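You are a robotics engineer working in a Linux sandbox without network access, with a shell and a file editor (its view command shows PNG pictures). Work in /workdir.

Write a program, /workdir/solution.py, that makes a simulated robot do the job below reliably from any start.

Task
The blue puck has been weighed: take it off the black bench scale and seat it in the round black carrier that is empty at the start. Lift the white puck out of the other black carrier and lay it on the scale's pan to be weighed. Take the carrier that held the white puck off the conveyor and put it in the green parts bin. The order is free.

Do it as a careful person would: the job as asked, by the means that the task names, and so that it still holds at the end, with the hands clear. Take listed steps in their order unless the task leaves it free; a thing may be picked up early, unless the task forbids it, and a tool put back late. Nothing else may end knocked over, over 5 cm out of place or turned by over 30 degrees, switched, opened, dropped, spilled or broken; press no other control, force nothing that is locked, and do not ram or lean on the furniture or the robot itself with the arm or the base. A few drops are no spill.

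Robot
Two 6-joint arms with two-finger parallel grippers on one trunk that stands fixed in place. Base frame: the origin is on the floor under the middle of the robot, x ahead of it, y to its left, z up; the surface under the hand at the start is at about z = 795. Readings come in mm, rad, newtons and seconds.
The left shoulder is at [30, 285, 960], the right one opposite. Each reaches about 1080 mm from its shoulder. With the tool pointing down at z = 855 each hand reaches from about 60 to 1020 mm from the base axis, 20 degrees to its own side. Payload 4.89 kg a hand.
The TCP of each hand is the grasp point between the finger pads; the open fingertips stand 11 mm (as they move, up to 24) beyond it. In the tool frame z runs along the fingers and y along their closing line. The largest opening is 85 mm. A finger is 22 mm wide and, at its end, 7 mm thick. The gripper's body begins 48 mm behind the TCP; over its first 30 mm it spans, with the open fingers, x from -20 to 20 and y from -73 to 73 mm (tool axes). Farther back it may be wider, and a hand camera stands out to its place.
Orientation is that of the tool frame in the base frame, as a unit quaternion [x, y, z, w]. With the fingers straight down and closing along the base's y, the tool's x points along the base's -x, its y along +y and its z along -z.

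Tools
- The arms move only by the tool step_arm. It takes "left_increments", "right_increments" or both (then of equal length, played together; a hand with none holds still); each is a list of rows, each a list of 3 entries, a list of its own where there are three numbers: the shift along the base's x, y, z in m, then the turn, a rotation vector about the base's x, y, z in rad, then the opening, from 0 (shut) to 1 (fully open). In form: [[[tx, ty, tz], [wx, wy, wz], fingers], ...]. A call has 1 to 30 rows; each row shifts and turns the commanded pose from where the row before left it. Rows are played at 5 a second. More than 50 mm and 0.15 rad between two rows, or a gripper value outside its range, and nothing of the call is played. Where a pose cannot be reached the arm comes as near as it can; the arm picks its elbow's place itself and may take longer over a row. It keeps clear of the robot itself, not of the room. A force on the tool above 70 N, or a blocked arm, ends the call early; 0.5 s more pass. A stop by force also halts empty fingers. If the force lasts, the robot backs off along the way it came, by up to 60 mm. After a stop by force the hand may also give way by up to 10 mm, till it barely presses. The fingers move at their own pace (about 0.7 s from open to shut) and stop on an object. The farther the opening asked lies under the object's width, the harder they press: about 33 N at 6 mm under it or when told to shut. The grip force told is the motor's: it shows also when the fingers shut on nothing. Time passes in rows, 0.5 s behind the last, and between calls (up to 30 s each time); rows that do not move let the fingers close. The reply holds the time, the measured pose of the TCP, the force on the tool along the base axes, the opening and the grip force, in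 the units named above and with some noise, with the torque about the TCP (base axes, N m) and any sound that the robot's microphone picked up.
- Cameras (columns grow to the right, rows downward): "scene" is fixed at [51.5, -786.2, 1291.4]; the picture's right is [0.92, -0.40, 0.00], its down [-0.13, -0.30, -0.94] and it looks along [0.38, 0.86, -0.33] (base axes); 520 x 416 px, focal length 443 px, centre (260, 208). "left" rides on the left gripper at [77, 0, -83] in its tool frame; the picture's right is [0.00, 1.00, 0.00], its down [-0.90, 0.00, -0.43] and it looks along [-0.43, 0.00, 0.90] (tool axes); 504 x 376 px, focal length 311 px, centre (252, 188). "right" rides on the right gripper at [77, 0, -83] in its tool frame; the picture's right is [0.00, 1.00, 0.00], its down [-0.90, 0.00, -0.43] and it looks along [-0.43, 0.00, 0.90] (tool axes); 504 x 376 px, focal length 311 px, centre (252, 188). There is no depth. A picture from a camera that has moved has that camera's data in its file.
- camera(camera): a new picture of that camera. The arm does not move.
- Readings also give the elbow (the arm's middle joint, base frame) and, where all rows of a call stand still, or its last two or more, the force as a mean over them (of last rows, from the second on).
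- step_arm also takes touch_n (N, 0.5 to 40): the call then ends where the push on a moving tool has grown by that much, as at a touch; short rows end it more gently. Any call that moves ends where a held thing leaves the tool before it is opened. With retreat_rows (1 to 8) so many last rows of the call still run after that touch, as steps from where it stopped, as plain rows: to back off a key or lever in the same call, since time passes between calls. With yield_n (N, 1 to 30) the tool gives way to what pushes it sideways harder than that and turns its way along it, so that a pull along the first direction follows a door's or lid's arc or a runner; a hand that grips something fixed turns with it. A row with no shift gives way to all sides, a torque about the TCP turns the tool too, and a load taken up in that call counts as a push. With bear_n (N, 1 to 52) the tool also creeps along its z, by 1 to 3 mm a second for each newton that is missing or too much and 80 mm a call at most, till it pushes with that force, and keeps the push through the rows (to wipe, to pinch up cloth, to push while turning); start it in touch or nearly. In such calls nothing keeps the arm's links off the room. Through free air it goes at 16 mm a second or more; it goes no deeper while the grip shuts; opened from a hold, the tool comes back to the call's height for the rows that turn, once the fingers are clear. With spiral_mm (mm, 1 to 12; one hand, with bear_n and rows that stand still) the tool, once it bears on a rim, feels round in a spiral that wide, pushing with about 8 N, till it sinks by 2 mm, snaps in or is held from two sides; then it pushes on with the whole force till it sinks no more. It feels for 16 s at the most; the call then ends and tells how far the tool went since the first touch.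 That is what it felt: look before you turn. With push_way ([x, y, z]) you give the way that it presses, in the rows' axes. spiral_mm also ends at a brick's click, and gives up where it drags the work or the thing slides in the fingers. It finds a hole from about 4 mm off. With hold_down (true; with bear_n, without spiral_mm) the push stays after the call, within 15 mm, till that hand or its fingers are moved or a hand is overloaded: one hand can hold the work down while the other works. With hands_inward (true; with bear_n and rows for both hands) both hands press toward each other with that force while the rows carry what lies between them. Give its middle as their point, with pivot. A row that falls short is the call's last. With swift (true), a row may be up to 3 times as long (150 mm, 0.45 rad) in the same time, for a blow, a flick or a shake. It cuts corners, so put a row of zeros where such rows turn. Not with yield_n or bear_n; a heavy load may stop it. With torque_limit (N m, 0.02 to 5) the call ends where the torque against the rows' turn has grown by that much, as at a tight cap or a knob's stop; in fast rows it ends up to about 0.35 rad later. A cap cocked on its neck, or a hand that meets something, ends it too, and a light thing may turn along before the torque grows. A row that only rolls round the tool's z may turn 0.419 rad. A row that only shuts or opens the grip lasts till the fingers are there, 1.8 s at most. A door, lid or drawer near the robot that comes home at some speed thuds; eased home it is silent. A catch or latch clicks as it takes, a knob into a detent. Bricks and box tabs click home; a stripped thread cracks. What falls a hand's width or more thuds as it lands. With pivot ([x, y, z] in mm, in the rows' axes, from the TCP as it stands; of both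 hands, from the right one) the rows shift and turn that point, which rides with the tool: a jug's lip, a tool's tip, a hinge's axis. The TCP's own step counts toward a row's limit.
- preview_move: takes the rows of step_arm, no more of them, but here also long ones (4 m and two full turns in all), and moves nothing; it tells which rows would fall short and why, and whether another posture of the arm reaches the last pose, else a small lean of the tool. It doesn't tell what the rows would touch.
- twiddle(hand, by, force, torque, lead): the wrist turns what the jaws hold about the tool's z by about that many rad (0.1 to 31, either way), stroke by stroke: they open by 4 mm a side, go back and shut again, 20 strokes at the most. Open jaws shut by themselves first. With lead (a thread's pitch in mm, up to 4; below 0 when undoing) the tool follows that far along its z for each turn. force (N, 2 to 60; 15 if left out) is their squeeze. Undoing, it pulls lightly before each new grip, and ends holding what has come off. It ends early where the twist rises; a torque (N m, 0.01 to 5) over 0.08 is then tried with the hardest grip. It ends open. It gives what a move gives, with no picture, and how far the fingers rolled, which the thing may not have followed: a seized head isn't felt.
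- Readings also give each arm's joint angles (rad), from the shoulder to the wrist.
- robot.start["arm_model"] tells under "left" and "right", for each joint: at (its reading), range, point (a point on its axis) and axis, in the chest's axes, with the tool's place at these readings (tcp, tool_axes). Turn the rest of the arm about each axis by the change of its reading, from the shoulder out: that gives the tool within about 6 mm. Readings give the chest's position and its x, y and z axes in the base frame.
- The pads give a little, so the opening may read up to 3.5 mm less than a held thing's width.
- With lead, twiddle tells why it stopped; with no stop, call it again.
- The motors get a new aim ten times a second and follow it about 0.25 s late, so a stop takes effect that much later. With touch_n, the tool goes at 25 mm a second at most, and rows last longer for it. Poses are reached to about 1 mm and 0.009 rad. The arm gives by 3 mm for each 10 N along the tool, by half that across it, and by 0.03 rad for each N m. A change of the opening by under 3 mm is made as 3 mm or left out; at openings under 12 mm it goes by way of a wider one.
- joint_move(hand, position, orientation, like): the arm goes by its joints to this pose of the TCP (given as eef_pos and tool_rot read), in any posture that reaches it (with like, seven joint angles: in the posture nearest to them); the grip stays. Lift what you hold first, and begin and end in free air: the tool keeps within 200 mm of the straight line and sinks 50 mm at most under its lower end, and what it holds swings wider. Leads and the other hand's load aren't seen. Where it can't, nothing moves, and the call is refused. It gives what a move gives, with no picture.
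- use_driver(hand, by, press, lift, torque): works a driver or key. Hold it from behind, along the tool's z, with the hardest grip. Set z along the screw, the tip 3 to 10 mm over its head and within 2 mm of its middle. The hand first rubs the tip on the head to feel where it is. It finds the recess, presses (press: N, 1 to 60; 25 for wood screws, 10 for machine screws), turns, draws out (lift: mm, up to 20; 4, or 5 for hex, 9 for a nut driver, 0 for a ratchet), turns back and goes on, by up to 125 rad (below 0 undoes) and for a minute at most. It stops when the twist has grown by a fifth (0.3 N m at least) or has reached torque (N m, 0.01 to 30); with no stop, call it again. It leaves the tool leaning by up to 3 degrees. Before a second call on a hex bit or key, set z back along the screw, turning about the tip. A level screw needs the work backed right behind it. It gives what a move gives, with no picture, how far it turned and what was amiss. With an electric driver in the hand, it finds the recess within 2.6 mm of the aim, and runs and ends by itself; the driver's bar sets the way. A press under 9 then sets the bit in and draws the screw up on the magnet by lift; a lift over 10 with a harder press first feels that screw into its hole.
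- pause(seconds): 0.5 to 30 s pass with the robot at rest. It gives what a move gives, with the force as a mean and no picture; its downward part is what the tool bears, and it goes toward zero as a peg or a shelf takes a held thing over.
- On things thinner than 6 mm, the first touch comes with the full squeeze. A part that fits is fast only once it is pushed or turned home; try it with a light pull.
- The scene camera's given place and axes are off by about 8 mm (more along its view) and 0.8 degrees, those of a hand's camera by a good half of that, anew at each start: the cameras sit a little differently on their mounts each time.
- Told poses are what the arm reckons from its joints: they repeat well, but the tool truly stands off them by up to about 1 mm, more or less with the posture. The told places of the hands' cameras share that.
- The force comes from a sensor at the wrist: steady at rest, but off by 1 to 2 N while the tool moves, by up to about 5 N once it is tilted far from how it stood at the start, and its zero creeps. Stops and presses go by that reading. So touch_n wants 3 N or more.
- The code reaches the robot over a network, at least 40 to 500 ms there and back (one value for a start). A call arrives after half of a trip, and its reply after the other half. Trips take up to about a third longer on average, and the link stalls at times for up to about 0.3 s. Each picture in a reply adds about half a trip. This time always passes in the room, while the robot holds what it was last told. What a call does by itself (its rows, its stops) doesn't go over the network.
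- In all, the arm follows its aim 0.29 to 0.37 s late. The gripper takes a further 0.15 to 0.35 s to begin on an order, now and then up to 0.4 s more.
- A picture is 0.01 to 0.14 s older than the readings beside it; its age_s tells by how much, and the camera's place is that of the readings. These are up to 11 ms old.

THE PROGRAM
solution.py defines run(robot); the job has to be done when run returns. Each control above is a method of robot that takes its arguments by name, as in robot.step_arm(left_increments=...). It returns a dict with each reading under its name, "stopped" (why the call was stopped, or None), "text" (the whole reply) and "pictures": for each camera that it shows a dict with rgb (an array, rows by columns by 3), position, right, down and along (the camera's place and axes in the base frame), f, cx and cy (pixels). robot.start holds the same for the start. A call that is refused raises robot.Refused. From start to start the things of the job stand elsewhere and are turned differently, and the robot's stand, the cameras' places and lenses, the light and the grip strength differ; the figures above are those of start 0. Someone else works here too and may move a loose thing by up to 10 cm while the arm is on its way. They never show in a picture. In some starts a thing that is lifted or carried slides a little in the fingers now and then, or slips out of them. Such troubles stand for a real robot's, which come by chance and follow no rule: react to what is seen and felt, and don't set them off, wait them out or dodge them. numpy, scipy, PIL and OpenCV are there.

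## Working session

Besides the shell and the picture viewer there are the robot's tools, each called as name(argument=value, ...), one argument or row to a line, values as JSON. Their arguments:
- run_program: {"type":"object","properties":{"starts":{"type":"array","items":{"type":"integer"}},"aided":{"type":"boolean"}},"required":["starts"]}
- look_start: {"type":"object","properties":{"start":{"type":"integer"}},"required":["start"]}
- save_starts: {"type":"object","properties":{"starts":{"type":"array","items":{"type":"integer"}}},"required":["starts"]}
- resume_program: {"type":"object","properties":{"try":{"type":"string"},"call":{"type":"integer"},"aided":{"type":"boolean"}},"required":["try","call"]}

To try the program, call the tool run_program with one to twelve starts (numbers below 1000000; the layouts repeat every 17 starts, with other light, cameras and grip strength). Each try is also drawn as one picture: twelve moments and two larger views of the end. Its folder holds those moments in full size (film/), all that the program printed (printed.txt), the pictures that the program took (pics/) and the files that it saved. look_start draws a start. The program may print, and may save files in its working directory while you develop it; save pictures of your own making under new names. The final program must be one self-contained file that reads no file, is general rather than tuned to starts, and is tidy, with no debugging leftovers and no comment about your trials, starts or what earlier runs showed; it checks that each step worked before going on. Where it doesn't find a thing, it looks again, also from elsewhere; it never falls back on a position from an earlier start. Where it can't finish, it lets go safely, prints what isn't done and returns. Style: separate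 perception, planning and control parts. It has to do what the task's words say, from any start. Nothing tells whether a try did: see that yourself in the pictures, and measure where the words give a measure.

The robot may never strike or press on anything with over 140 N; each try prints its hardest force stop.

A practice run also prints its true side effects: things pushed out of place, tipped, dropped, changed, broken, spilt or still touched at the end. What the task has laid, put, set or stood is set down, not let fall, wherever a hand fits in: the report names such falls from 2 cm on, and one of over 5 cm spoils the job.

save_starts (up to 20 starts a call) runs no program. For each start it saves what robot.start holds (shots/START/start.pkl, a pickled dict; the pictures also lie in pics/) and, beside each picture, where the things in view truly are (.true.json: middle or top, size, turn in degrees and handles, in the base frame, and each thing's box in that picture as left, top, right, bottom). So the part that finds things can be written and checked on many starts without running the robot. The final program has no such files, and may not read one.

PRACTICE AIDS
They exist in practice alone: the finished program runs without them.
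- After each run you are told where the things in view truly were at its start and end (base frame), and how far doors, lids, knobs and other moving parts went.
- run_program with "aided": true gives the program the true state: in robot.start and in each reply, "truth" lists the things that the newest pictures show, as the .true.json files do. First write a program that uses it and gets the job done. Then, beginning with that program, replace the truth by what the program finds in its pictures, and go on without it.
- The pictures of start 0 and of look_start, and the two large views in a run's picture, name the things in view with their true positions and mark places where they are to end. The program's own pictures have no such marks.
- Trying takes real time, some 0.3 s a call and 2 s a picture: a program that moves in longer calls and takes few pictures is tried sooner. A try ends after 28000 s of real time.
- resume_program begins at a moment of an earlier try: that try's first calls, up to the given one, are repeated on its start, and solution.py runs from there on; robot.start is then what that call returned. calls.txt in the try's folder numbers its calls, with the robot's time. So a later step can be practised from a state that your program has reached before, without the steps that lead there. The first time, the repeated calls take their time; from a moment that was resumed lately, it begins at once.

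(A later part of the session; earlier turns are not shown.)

```bash
cd /workdir; wc -l src/*; ls dev | head -100
```

```text
  233 src/0_head.py
  475 src/1_perception.py
  143 src/2_room.py
  378 src/3_planning.py
  174 src/4_control.py
  392 src/5_job.py
 1795 total
aided1.py
b_106.txt
b_109.txt
b_49.txt
b_drag.txt
b_flip.txt
b_s0.txt
b_s1.txt
b_s4.txt
base.py
brief.py
bs.py
c.py
cal.py
calmounts.pkl
collect.py
det.py
drops.py
ed.py
exp_drop.py
exp_flip.py
exp_stand.py
f.py
feas.py
fing.py
fing2.py
flip_lib.py
geom.py
held.py
ims.pkl
ims.py
layouts.py
lg.py
lg.sh
lib.py
m_a1.png
m_a2.png
m_b1.png
m_b2.png
m_c1.png
m_c2.png
mont.py
mounts.pkl
moves.py
mp.py
ov.py
overview.py
reg.py
res.sh
rf.sh
sc.py
sc2.py
show.py
slips.py
sol_feas.py
sol_keep.py
src_v1
src_v2
src_v3
src_v4
src_v5
src_v6
src_v7
src_v8a
src_v8b
src_v9a
stand.pkl
sum.py
t1.py
t10.py
t11.py
t12.py
t13.py
t14.py
t15.py
t2.py
t20.py
t21.py
t22.py
t23.py
t3.py
t4.py
t5.py
t6.py
t7.py
t8.py
t9.py
top.py
tri.py
truemount.py
unused.py
vp.py
wrap.py
z.png
z.py
```

```bash
cd /workdir; cat src/0_head.py src/3_planning.py
```

```text
"""Seat the blue puck, lay the white puck on the scale, and bin the carrier that held it.

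Lengths are in mm and angles in rad, in the robot's base frame unless a name says otherwise.
The parts are: dimensions and geometry, perception, planning, control, and the job itself.
"""
from dataclasses import dataclass, replace
from functools import cached_property, lru_cache, partial
from itertools import combinations, islice, product
from typing import Callable

import cv2
import numpy as np
from scipy.optimize import minimize
from scipy.spatial.transform import Rotation

# ======================================================================================
# Dimensions and geometry
# ======================================================================================

TABLE_Z, BELT_Z = 795.0, 945.0
UP = np.array([0.0, 0.0, 1.0])

RECESS_DEPTH = 5.0                           # of the hollow in a carrier that takes a puck
SCALE_LENGTH, SCALE_WIDTH, SCALE_HEIGHT = 220.0, 170.0, 18.0
PAN_OFFSET, PAN_HALF_WIDTH = 18.0, 70.0      # the pan's middle lies away from the display
DISPLAY_OFFSET, DISPLAY_SIZE = 86.0, (24.5, 60.5)
BIN_LENGTH, BIN_WIDTH, BIN_HEIGHT = 235.0, 150.0, 125.0
BIN_WALL, BIN_FLOOR, BIN_FRONT_HEIGHT = 7.0, 4.0, 65.0

# The station, as x, y and z ranges from the spot on the table under the carrier's stopping place.
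CONVEYOR_PARTS = [((-110, 500), (-900, 900), (97, 150)),     # belts and frame
                  ((-118, 500), (-320, -90), (97, 150)),     # the cross belt's end
                  ((-114, 500), (68, 900), (0, 150)),        # left leg
                  ((-112, 500), (-900, -265), (0, 150)),     # right leg
                  ((-152, 0), (175, 450), (0, 130)),         # motor cover
                  ((-142, 200), (-900, -415), (0, 105)),     # control panel
                  ((50, 500), (-115, -62), (150, 198)),      # guide rail
                  ((115, 500), (-115, 900), (150, 230))]     # fittings behind the belt
TABLE_AREA = ((-530, -160), (-500, 210))     # where a disc lies well within the table's edges
BELT_FRONT, FRAME_FRONT = -80.0, -122.0      # x up to which the belt surely bears, and may overhang

FULL_OPENING = 85.0
PAD_HALF_WIDTH, PAD_THICKNESS = 11.0, 7.0
ARM_AXIS = (60.0, 420.0)                     # x and sideways distance of the upright axis of each arm
WRIST_BACK, WRIST_INSET = 242.0, 134.0       # the wrist lies behind the TCP, inside the arm's plane
WRIST_LINKS = [((-60, 155), (-55, 55), (-55, 55)), ((45, 155), (55, 205), (-55, 55))]   # with a margin


@dataclass(frozen=True)
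class Kind:
    """A sort of round thing, and the picture channel in which it stands out."""
    name: str
    radius: float
    height: float
    channel: str


BLUE_PUCK = Kind("blue puck", 38.0, 19.0, "blueness")
WHITE_PUCK = Kind("white puck", 38.0, 19.0, "brightness")
CARRIER = Kind("carrier", 50.0, 13.0, "darkness")


@dataclass(frozen=True)
class Pose:
    """A frame: its origin, and its axes as the columns of a matrix."""
    origin: np.ndarray
    axes: np.ndarray

    @property
    def yaw(self):
        return bearing(self.axes[:, 0])

    def to_outer(self, points):
        return np.asarray(points) @ self.axes.T + self.origin

    def to_inner(self, points):
        return (np.asarray(points) - self.origin) @ self.axes

    def __matmul__(self, inner):
        return Pose(self.to_outer(inner.origin), self.axes @ inner.axes)

    def inverse(self):
        return Pose(-self.origin @ self.axes, self.axes.T)

    def shifted(self, shift):
        return Pose(self.origin + shift, self.axes)

    def advanced(self, length):
        return self.shifted(length * self.axes[:, 2])

    def at_height(self, z):
        return self.shifted(UP * (z - self.origin[2]))


@dataclass(frozen=True)
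class Disc:
    """A puck or carrier.

    support is the share of its outline that a picture bore out.
    """
    kind: Kind
    centre: np.ndarray
    normal: np.ndarray
    support: float = 0.0

    @property
    def tilt(self):
        return float(np.arccos(min(1.0, abs(self.normal[2]))))

    @property
    def stands(self):
        return self.tilt > np.pi / 4

    @property
    def lowest(self):
        return (self.centre[2] - self.kind.height / 2 * np.cos(self.tilt)
                - self.kind.radius * np.sin(self.tilt))

    @property
    def is_on_table(self):
        return self.lowest < TABLE_Z + 6

    @property
    def foot(self):
        """The spot on the table under its middle."""
        return np.array([*self.centre[:2], TABLE_Z])

    @property
    def top(self):
        return self.centre + self.normal * self.kind.height / 2

    @property
    def corners(self):
        return np.vstack([self.circle(self.kind.radius, side * self.kind.height / 2) for side in (-1, 1)])

    def distance(self, points):
        axial = (points - self.centre) @ self.normal
        radial = np.linalg.norm(points - self.centre - axial[..., None] * self.normal, axis=-1)
        return outside(np.stack([radial - self.kind.radius, abs(axial) - self.kind.height / 2], -1))

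    def is_near(self, other):
        return (np.linalg.norm(self.centre - other.centre) < 8
                and np.linalg.norm(self.normal - other.normal) < 0.1)

    def carried_by(self, pose):
        return replace(self, centre=pose.to_outer(self.centre), normal=pose.axes @ self.normal)

    def laid_on(self, foot):
        return Disc(self.kind, foot + self.kind.height / 2 * UP, UP)

    def circle(self, radius, lift, count=72):
        """Points of a circle about the disc's axis, lift above its middle."""
        angles = np.arange(count) * 2 * np.pi / count
        flat = np.column_stack([radius * np.cos(angles), radius * np.sin(angles),
                                np.full(count, lift)])
        return flat @ turn_between(UP, self.normal).T + self.centre


@dataclass(frozen=True)
class Block:
    """A box, given by its x, y and z ranges in a frame."""
    frame: Pose
    ranges: tuple

    @property
    def corners(self):
        return self.frame.to_outer(box_corners(*self.ranges))

    def distance(self, points):
        low, high = np.transpose(self.ranges)
        inner = self.frame.to_inner(points)
        return outside(np.maximum(low - inner, inner - high))


def outside(gaps):
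    """The distance to a body from the gaps along its axes; below zero inside it."""
    return np.linalg.norm(np.maximum(gaps, 0), axis=-1) + np.minimum(gaps.max(axis=-1), 0)


def turn(vector):
    return Rotation.from_rotvec(vector).as_matrix()


def turn_vector(matrix):
    return Rotation.from_matrix(matrix).as_rotvec()


def turn_between(source, target):
    """The least turn that takes one unit vector to another."""
    axis = np.cross(source, target)
    sine = np.linalg.norm(axis)
    return np.eye(3) if sine < 1e-9 else turn(axis / sine * np.arctan2(sine, source @ target))


def unit(vectors):
    return vectors / np.maximum(np.linalg.norm(vectors, axis=-1, keepdims=True), 1e-9)


def heading(angle):
    return np.array([np.cos(angle), np.sin(angle), 0.0])


def bearing(vector):
    return float(np.arctan2(vector[1], vector[0]))


def flat_distance(a, b):
    return float(np.linalg.norm((a - b)[:2]))


def on_table(x, y, yaw):
    return Pose(np.array([x, y, TABLE_Z]), turn(UP * yaw))


def box_corners(xs, ys, zs):
    return np.array([[x, y, z] for x in xs for y in ys for z in zs], float)


def box_edges(xs, ys, zs, spacing):
    """Points along a box's edges, at most spacing apart."""
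    return np.vstack([np.linspace(a, b, int(np.linalg.norm(b - a) // spacing) + 2)
                      for a, b in combinations(box_corners(xs, ys, zs), 2) if np.sum(a != b) == 1])


def fingertip_reach(opening):
    """How far the fingertips stand beyond the TCP: they swing on 57.5 mm links."""
    return float(np.sqrt(57.5 ** 2 - (opening / 2 - 5.5) ** 2) - 33.0)


def fingertip(side, opening):
    """The middle of a finger's inner tip edge, in the tool frame."""
    return np.array([0.0, side * opening / 2, fingertip_reach(opening)])


# ======================================================================================
# Planning
# ======================================================================================

HOVER = 34.0             # height over a grasp or a setting place from which the last look is taken
ROUTE_MARGIN, END_MARGIN = 20.0, 5.0
FINGERTIP_RISE = 6.5     # fingertips end this far above a puck's foot, clear of a carrier's rim
PINCH_OPENING, PINCH_RADIUS, RIM_WIDTH = 25.0, 44.0, 12.0
LONGEST_DRAG, TOPPLING_DRAG = 70.0, 50.0
OVERTURN_LENGTH = 130.0  # how far on a carrier comes to lie when it is turned over
YAWS = np.radians(np.arange(-135, 136, 15))
LEANS = np.radians([0, 12, 22, 32, 42, -15, -30, -45])
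OUTLINE_SPACING = BIN_WALL - 2.5
WRIST_OUTLINE = np.vstack([box_edges(*link, OUTLINE_SPACING) for link in WRIST_LINKS])


def tool_axes(yaw, lean=0.0):
    """Fingers down and closing level; they lean toward the heading yaw, the camera is behind."""
    return turn(UP * yaw) @ turn([0, -lean, 0]) @ np.diag([-1.0, 1.0, -1.0])


def tool_yaw(pose):
    return float(np.arctan2(-pose.axes[0, 1], pose.axes[1, 1]))


def sweep(start, goal, step=np.inf, turn_step=np.inf, least_count=1):
    """Poses along the straight way to the goal; the wrist does not turn through its far side."""
    yaws = tool_yaw(start), tool_yaw(goal)
    first, last = (turn(-UP * yaw) @ pose.axes for yaw, pose in zip(yaws, (start, goal)))
    tipping, shift = turn_vector(last @ first.T), goal.origin - start.origin
    angle = np.hypot(yaws[1] - yaws[0], np.linalg.norm(tipping))
    count = int(np.ceil(max(np.linalg.norm(shift) / step, angle / turn_step, least_count)))
    return [Pose(start.origin + share * shift,
                 turn(UP * np.interp(share, (0, 1), yaws)) @ turn(share * tipping) @ first)
            for share in np.arange(1, count + 1) / count]


def lift_off(pose):
    return [pose.shifted((HOVER + 10) * UP)]


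@lru_cache(maxsize=None)
def hand_points(opening):
    """Points that outline the hand, in the tool frame; all but the pads are made a little larger."""
    half, tip = opening / 2, fingertip_reach(opening)
    knuckle = max(66, half + 35)
    boxes = [((-22, 22), (-knuckle, knuckle), (-85, -45)),       # knuckles
             ((-40, 40), (-40, 40), (-142, -78)),                # body
             ((-50, 50), (-50, 50), (-200, -138)),               # wrist
             ((40, 97), (-17, 17), (-116, -78)),                 # camera
             ((-59, -35), (-24, 24), (-122, -79))]               # connector
    finger = [(PAD_HALF_WIDTH, PAD_THICKNESS, (tip - 15, tip)),
              (12, 15, (tip - 35, tip - 13)),
              (18, 32, (-45, tip - 37))]
    boxes += [((-x, x), (side * half, side * (half + thickness)), zs)
              for side in (-1, 1) for x, thickness, zs in finger]
    return np.vstack([box_edges(*box, OUTLINE_SPACING) for box in boxes])


def body_points(opening, load=None):
    """The hand's points together with those of the disc that it holds."""
    hand = hand_points(round(opening))
    return hand if load is None else np.vstack([hand, load.corners])


def wrist_points(pose, side):
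    """Points that outline the links between hand and forearm, which hang low when the hand leans."""
    origin = pose.advanced(-WRIST_BACK).origin
    reach = origin[:2] - np.multiply(ARM_AXIS, (1, side))
    outward = heading(bearing(reach) + side * np.arccos(max(-1, -WRIST_INSET / np.linalg.norm(reach))))
    backward = side * unit(np.cross(outward, pose.axes[:, 2]))
    axes = np.column_stack([backward, outward, np.cross(backward, outward)])
    return Pose(origin, axes).to_outer(WRIST_OUTLINE)


def clearances(poses, body, obstacles):
    """For each pose and obstacle, the least distance between the body and the obstacle."""
    points = np.array([pose.to_outer(body) for pose in poses])
    return np.column_stack([obstacle.distance(points).min(axis=1) for obstacle in obstacles])


def rank_poses(options, body, obstacles):
    """Of (pose, cost) options, the poses that touch nothing; cheap and roomy ones first."""
    if not options:
        return []
    poses, costs = zip(*options)
    gaps = clearances(poses, body, obstacles)
    costs = np.array(costs) + np.sum(np.clip(1 - gaps / 12, 0, None) ** 2, axis=1) * 4
    return [poses[i] for i in np.argsort(costs, kind="stable") if gaps[i].min() > -1.0]


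class Terrain:
    """A floor plan of how high the obstacles stand, as they are and widened by the route margins."""
    CELL, CORNER, SIZE = 2.5, np.array([-400.0, -1200.0]), 960

    def __init__(self, obstacles):
        plan = np.zeros((self.SIZE, self.SIZE), np.float32)
        for corners in sorted((thing.corners for thing in obstacles), key=lambda points: points[:, 2].max()):
            cv2.fillConvexPoly(plan, cv2.convexHull(self.cells(corners)), corners[:, 2].max())
        sizes = [2 * round(margin / self.CELL) + 1 for margin in (0, END_MARGIN, ROUTE_MARGIN)]
        self.plans = np.array([cv2.dilate(plan, cv2.getStructuringElement(cv2.MORPH_ELLIPSE, (size, size)))
                               for size in sizes])

    def cells(self, points):
        return np.round((points[..., :2] - self.CORNER) / self.CELL).astype(np.int32)

    def height(self, points, plan=0):
        cells = np.clip(self.cells(points), 0, self.SIZE - 1)
        return self.plans[plan, cells[..., 1], cells[..., 0]]

    def covers(self, points):
        return bool(np.any(self.height(points) > points[:, 2] + 1))

    def safe_heights(self, places, poses, outline):
        """For rows of places, the lowest heights at which an arm passes, outlined as at the poses.

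        Close to the first and the last pose it may pass nearer to things, since it has to be there.
        """
        from_ends = [np.linalg.norm((places - poses[i].origin)[..., :2], axis=-1) for i in (0, -1)]
        plans = np.where(np.minimum(*from_ends) < 30, 1, 2)
        heights = np.empty(plans.shape)
        for i, pose in enumerate(poses):
            offsets = outline(pose) - pose.origin
            ground = self.height(places[..., i, None, :2] + offsets[:, :2], plans[..., i, None])
            heights[..., i] = np.max(ground - offsets[:, 2], axis=-1)
        return heights + ROUTE_MARGIN


def plan_route(start, goal, outline, terrain):
    """Waypoints for an empty hand that rise no higher than the things on the way demand."""
    poses = [start, *sweep(start, goal, 15, 0.15)]
    z = terrain.safe_heights(np.array([pose.origin for pose in poses]), poses, outline).max()
    z = max(z, min(start.origin[2], goal.origin[2]))
    return [pose.at_height(z) for pose in (start, goal) if pose.origin[2] < z] + [goal]


def plan_carries(start, goal, outline, load, terrain, loose_things):
    """A few routes for a held disc, with one bend and as low as may be; the safest first.

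    A route is the safer the less far the disc would fall from it, above all near other things.
    """
    leg, steps = 20, np.arange(-210, 211, 30)
    poses = [start, *sweep(start, goal, least_count=2 * leg)]
    bends = poses[leg].origin + np.vstack([np.zeros(3), box_corners(steps, steps, [0])])
    places = np.hstack([np.linspace(start.origin, bends, leg, endpoint=False, axis=1),
                        np.linspace(bends, goal.origin, leg + 1, axis=1)])
    rises = np.ceil((terrain.safe_heights(places, poses, outline) - goal.origin[2] - 3) / 6) * 6
    rises[:, -1] = np.maximum(rises[:, -1], 0)
    rises[:, 0] = np.maximum(rises[:, 0], min(start.origin[2] - goal.origin[2], 0))
    rises = np.minimum(np.maximum.accumulate(rises, 1), np.maximum.accumulate(rises[:, ::-1], 1)[:, ::-1])
    routes = np.repeat(places, 2, axis=1)
    routes[:, 1:-1, 2] = goal.origin[2] + np.repeat(np.maximum(rises[:, :-1], rises[:, 1:]), 2, axis=1)

    centres = (routes[:, :-1] + routes[:, 1:]) / 2 + poses[leg].axes @ load.centre
    falls = centres[..., 2] - load.kind.height / 2 - terrain.height(centres)
    gaps = np.min([thing.distance(centres * [1, 1, 0] + UP * TABLE_Z) for thing in loose_things], axis=0)
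    risks = 25 + falls + 10 * np.clip(1 - gaps / 60, 0, 1) * np.maximum(falls - 30, 0)
    costs = np.sum(risks * np.linalg.norm(np.diff(routes, axis=1), axis=-1), axis=1)

    def corners(route):
        at_step = abs(np.diff(route[:, 2])) > 0.5
        return [Pose(route[i], poses[i // 2].axes) for i in range(1, len(route) - 1)
                if at_step[i - 1] or at_step[i] or i == 2 * leg] + [goal]

    return [corners(route) for route in routes[[*np.argsort(costs)[:2], 0]]]


def look_pose(target, distance, mount, axes):
    """The tool pose that shows the target in the upper part of the picture, clear of the fingers."""
    return Pose(target - axes @ mount.to_outer(distance * unit(np.array([0, -0.19, 1]))), axes)


def look_poses(target, distance, mount, open_side):
    """(pose, cost) options for looking at the target from above, slanting from its open side if any."""
    turns = product(np.radians([0, 45, -45, 90, -90]), np.radians([0, 12, 25, -15]))
    poses = [look_pose(target, distance, mount, tool_axes(*angles)) for angles in turns]
    return [(pose, order - 100 * unit((pose @ mount).origin - target) @ open_side)
            for order, pose in enumerate(poses)]


def side_poses(target, side, mount):
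    """Poses that show the target from the left (side 1) or the right (-1), out of the other arm's way."""
    return [look_pose(target, distance, mount, tool_axes(-side * yaw, lean))
            for distance, yaw, lean in product((600, 520), (1.57, 1.1), (0.5, 0.35))]


def puck_grasps(puck):
    """(pose, cost) options for taking a puck across its diameter.

    One that stands on its rim is taken at a slant, so that the opposite slant lays it flat.
    """
    ways = product([puck.normal], YAWS, LEANS)
    if puck.stands:
        ways = [(face, bearing(-face), -np.pi / 4) for face in (puck.normal, -puck.normal)]
    options = []
    for face, yaw, lean in ways:
        frame = Pose(puck.centre - face * puck.kind.height / 2, turn_between(UP, face))
        axes = tool_axes(yaw, lean)
        tip = heading(yaw) * 5 * np.tan(lean) + UP * (FINGERTIP_RISE + 10 * abs(np.sin(lean)))
        tcp = tip - axes[:, 2] * fingertip_reach(2 * puck.kind.radius)
        options.append((frame @ Pose(tcp, axes), abs(yaw) + 0.8 * abs(lean)))
    return options


def rim_pinches(carrier):
    """(pose, cost) options for taking a carrier by its rim, one fingertip on the recess floor."""
    frame = Pose(carrier.top - carrier.normal * RECESS_DEPTH, turn_between(UP, carrier.normal))
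    options = []
    for yaw, lean, side in () if carrier.stands else product(YAWS, LEANS, (1, -1)):
        axes = tool_axes(yaw, lean)
        tip = side * PINCH_RADIUS * axes[:, 1] + 9 * (UP * abs(np.sin(lean)) - heading(yaw) * np.sin(lean))
        tcp = tip - axes[:, 2] * fingertip_reach(PINCH_OPENING)
        options.append((frame @ Pose(tcp, axes), 0.2 * abs(yaw) + 0.5 * side * axes[0, 1] + 5 * abs(lean)))
    return options


@dataclass(frozen=True)
class Grip:
    """A way of holding a disc."""
    grasps: Callable         # where the fingers may come down
    opening: float           # of the fingers before and after the hold
    width: float             # of the part between them
    probe: float = 0.0       # how much deeper they feel for the floor under them


ACROSS = Grip(puck_grasps, FULL_OPENING, 2 * BLUE_PUCK.radius)
BY_RIM = Grip(rim_pinches, PINCH_OPENING, RIM_WIDTH, probe=4.0)
GRIPS = {BLUE: ACROSS, WHITE: ACROSS, SPARE: BY_RIM}


def free_grasps(room, name, disc):
    """The grasps for which there is room, with the named thing lying as this disc; the best first."""
    grip = GRIPS[name]
    options = [(pose, cost + room.overhang(pose.origin) / 10) for pose, cost in grip.grasps(disc)]
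    return rank_poses(options, body_points(grip.opening), room.obstacles(without=[name]))


def setting_pose(load, foot, yaw, tipping=(0.0, 0.0)):
    """The tool pose at which the held disc rests over foot, level but for the tipping."""
    axes = turn(UP * yaw) @ turn([*tipping, 0]) @ turn_between(tool_axes(0) @ load.normal, UP) @ tool_axes(0)
    held = load.carried_by(Pose(np.zeros(3), axes))
    return Pose(foot - [held.centre[0], held.centre[1], held.lowest], axes)


def level_settings(load, foot, present_yaw):
    """(pose, cost) options for setting the held disc down level."""
    return [(setting_pose(load, foot, yaw), abs(yaw - present_yaw) + 0.5 * abs(yaw))
            for yaw in (present_yaw, *YAWS)]


def bin_settings(load, bin_frame, present_yaw):
    """(pose, cost) options in the bin; tipping the far edge down lifts the camera over the wall."""
    yaws = (bin_frame.yaw + np.arange(4) * np.pi / 2 + np.pi) % (2 * np.pi) - np.pi
    ahead, leftward = unit((tool_axes(0) @ load.centre)[:2])
    options = []
    for yaw, along, pitch, roll in product(yaws[abs(yaws) < YAWS[-1] + 0.1], (-30, -15, 0, 15, 30),
                                           np.radians([9, 13, 17]), np.radians([0, 4, 8])):
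        foot = bin_frame.to_outer([along, 0, BIN_FLOOR]) + (4 + 4 * ahead) * heading(yaw)
        pose = setting_pose(load, foot, yaw, (-leftward * pitch, ahead * pitch + roll))
        options.append((pose, 0.1 * abs(yaw - present_yaw) + 0.1 * abs(yaw) + 3 * pitch + 4 * roll))
    return options


def room_around(places, obstacles):
    """How far places on the table, which is the first obstacle, lie from what is beside or over them."""
    return np.min([obstacle.distance(places + UP * height)
                   for obstacle, height in product(obstacles[1:], (10, 120))], axis=0)


def table_settings(load, present, places, obstacles):
    """(pose, cost) options for putting the held disc aside at one of these places on the table."""
    room = room_around(places, obstacles)
    return [(setting_pose(load, foot, 0.0), flat_distance(foot, present.origin) / 100)
            for foot in places[room > min(load.kind.radius + 25, room.max() - 1)]]


def slides_freely(disc, places, obstacles):
    """For each place on the table, whether the disc gets there in a straight line."""
    room = room_around(np.linspace(disc.foot, places, 20, axis=1), obstacles)
    return np.all(room > np.minimum(room[:, :1] - 1, disc.kind.radius + 4), axis=1) & disc.is_on_table


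def way_out(disc, places, obstacles, poses_at):
    """A short shift that slides a disc toward a near place where a hand gets at it better, or None.

    poses_at(disc) lists the poses in which a hand has room to work on it.
    """
    shifts = sorted(places[slides_freely(disc, places, obstacles)] - disc.foot, key=np.linalg.norm)
    count = len(poses_at(disc))
    gains = ((shift, len(poses_at(disc.laid_on(disc.foot + shift))) - count) for shift in shifts)
    better = list(islice(((shift, gain) for shift, gain in gains if gain > 0), 16))
    if not better:
        return None
    shift, _ = min(better, key=lambda option: np.linalg.norm(option[0]) - 60 * np.log(option[1]))
    return unit(shift) * min(np.linalg.norm(shift), LONGEST_DRAG)


def way_down(disc, obstacles):
    """The shift of a standing disc's crest that topples it to its roomier side."""
    shifts = np.outer([1, -1], TOPPLING_DRAG * heading(bearing(disc.normal)))
    return shifts[np.argmax(room_around(disc.foot + shifts, obstacles))]


def dragging(shift, touch):
    return sweep(touch, touch.shifted(shift), 20)


def free_drags(disc, shift, obstacles):
    """Poses in which the shut fingertips rest on a disc and have room to drag it by shift; the best first."""
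    top, span, to_corner = disc.top, disc.kind.radius, PAD_HALF_WIDTH
    if disc.stands:
        top, span, to_corner = max(disc.circle(span, 0), key=lambda point: point[2]), 18.0, 0.0
    options = []
    for yaw, lean, share in product(YAWS, LEANS, (0.3, 0.5, 0.7)):
        axes = tool_axes(yaw, lean)
        tcp = top + share * span * unit(shift) - axes @ [to_corner * np.sign(lean), 0, fingertip_reach(0)]
        options.append((Pose(tcp, axes), abs(yaw) + abs(lean) + share))
    return [touch for touch in rank_poses(options, body_points(0), obstacles)
            if clearances(dragging(shift, touch), body_points(0), obstacles).min() > -1]


def overturning_touches(carrier, places, obstacles):
    """(pose, cost) options for turning over a carrier that lies upside down, toward one of the places.

    It is wider than the open jaws: one fingertip lies against its wall, the other rests on its top.
    """
    options, slant = [], 0.08
    for yaw, side in product(YAWS, (1, -1)) if carrier.tilt < 0.05 else ():
        way = side * heading(yaw + np.pi / 2)
        landing = carrier.foot + OVERTURN_LENGTH * way[None]
        if np.linalg.norm(places - landing, axis=1).min() < 25 and slides_freely(carrier, landing, obstacles):
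            wall = carrier.top - (CARRIER.radius + 0.5) * way - slant * FULL_OPENING * UP
            for lean in LEANS[:3]:
                axes = turn(slant * np.cross(way, UP)) @ tool_axes(yaw, lean)
                corner = fingertip(-side, FULL_OPENING) + [PAD_HALF_WIDTH * np.sign(lean), 0, 0]
                options.append((Pose(wall - axes @ corner, axes), abs(yaw) + 5 * lean))
    return options


class Overturn:
    """The way of the hand that turns a carrier over its far edge, from one of those touches.

    The hand first rolls up with the carrier. Then the closing fingers stand it steep enough for
    its foot not to slide, and the fingertip on its wall draws it over the top.
    """
    ROLL, LAST_TILT, LAST_OPENING = np.radians(60), np.radians(100), 23.0

    def __init__(self, touch):
        side = -np.sign(touch.axes[2, 1])
        self.way = heading(bearing(-side * touch.axes[:, 1]))
        across, tip = np.cross(UP, self.way), touch.to_outer(fingertip(side, FULL_OPENING))
        foot = np.array([*tip[:2], TABLE_Z]) + 2 * CARRIER.radius * self.way

        def pose_at(tilt, opening):
            axes = turn(min(tilt, self.ROLL) * across) @ touch.axes
            return Pose(foot + turn(tilt * across) @ (tip - foot) - axes @ fingertip(side, opening), axes)

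        self.rolling = [pose_at(tilt, FULL_OPENING) for tilt in np.linspace(0, self.ROLL, 19)]
        self.openings = np.geomspace(FULL_OPENING, self.LAST_OPENING, 23)
        self.closing = list(map(pose_at, np.linspace(self.ROLL, self.LAST_TILT, 23), self.openings))
        self.end = self.closing[-1].shifted(TOPPLING_DRAG * self.way)

    @property
    def waypoints(self):
        return [*self.rolling[3::3], *self.closing[11::11], self.end, self.end.advanced(-HOVER)]

    def is_clear(self, obstacles):
        stages = (self.waypoints[:7], FULL_OPENING), (self.waypoints[7:], self.LAST_OPENING + 12)
        return all(clearances(poses, body_points(opening), obstacles).min() > -1 for poses, opening in stages)


def free_overturns(room, name, carrier):
    """The touches from which there is room to turn it over, with the named thing lying as this carrier."""
    obstacles = room.obstacles(without=[name])
    options = overturning_touches(carrier, room.table_places(), obstacles)
    return [touch for touch in rank_poses(options, body_points(FULL_OPENING), obstacles)
            if Overturn(touch).is_clear(obstacles)]
```

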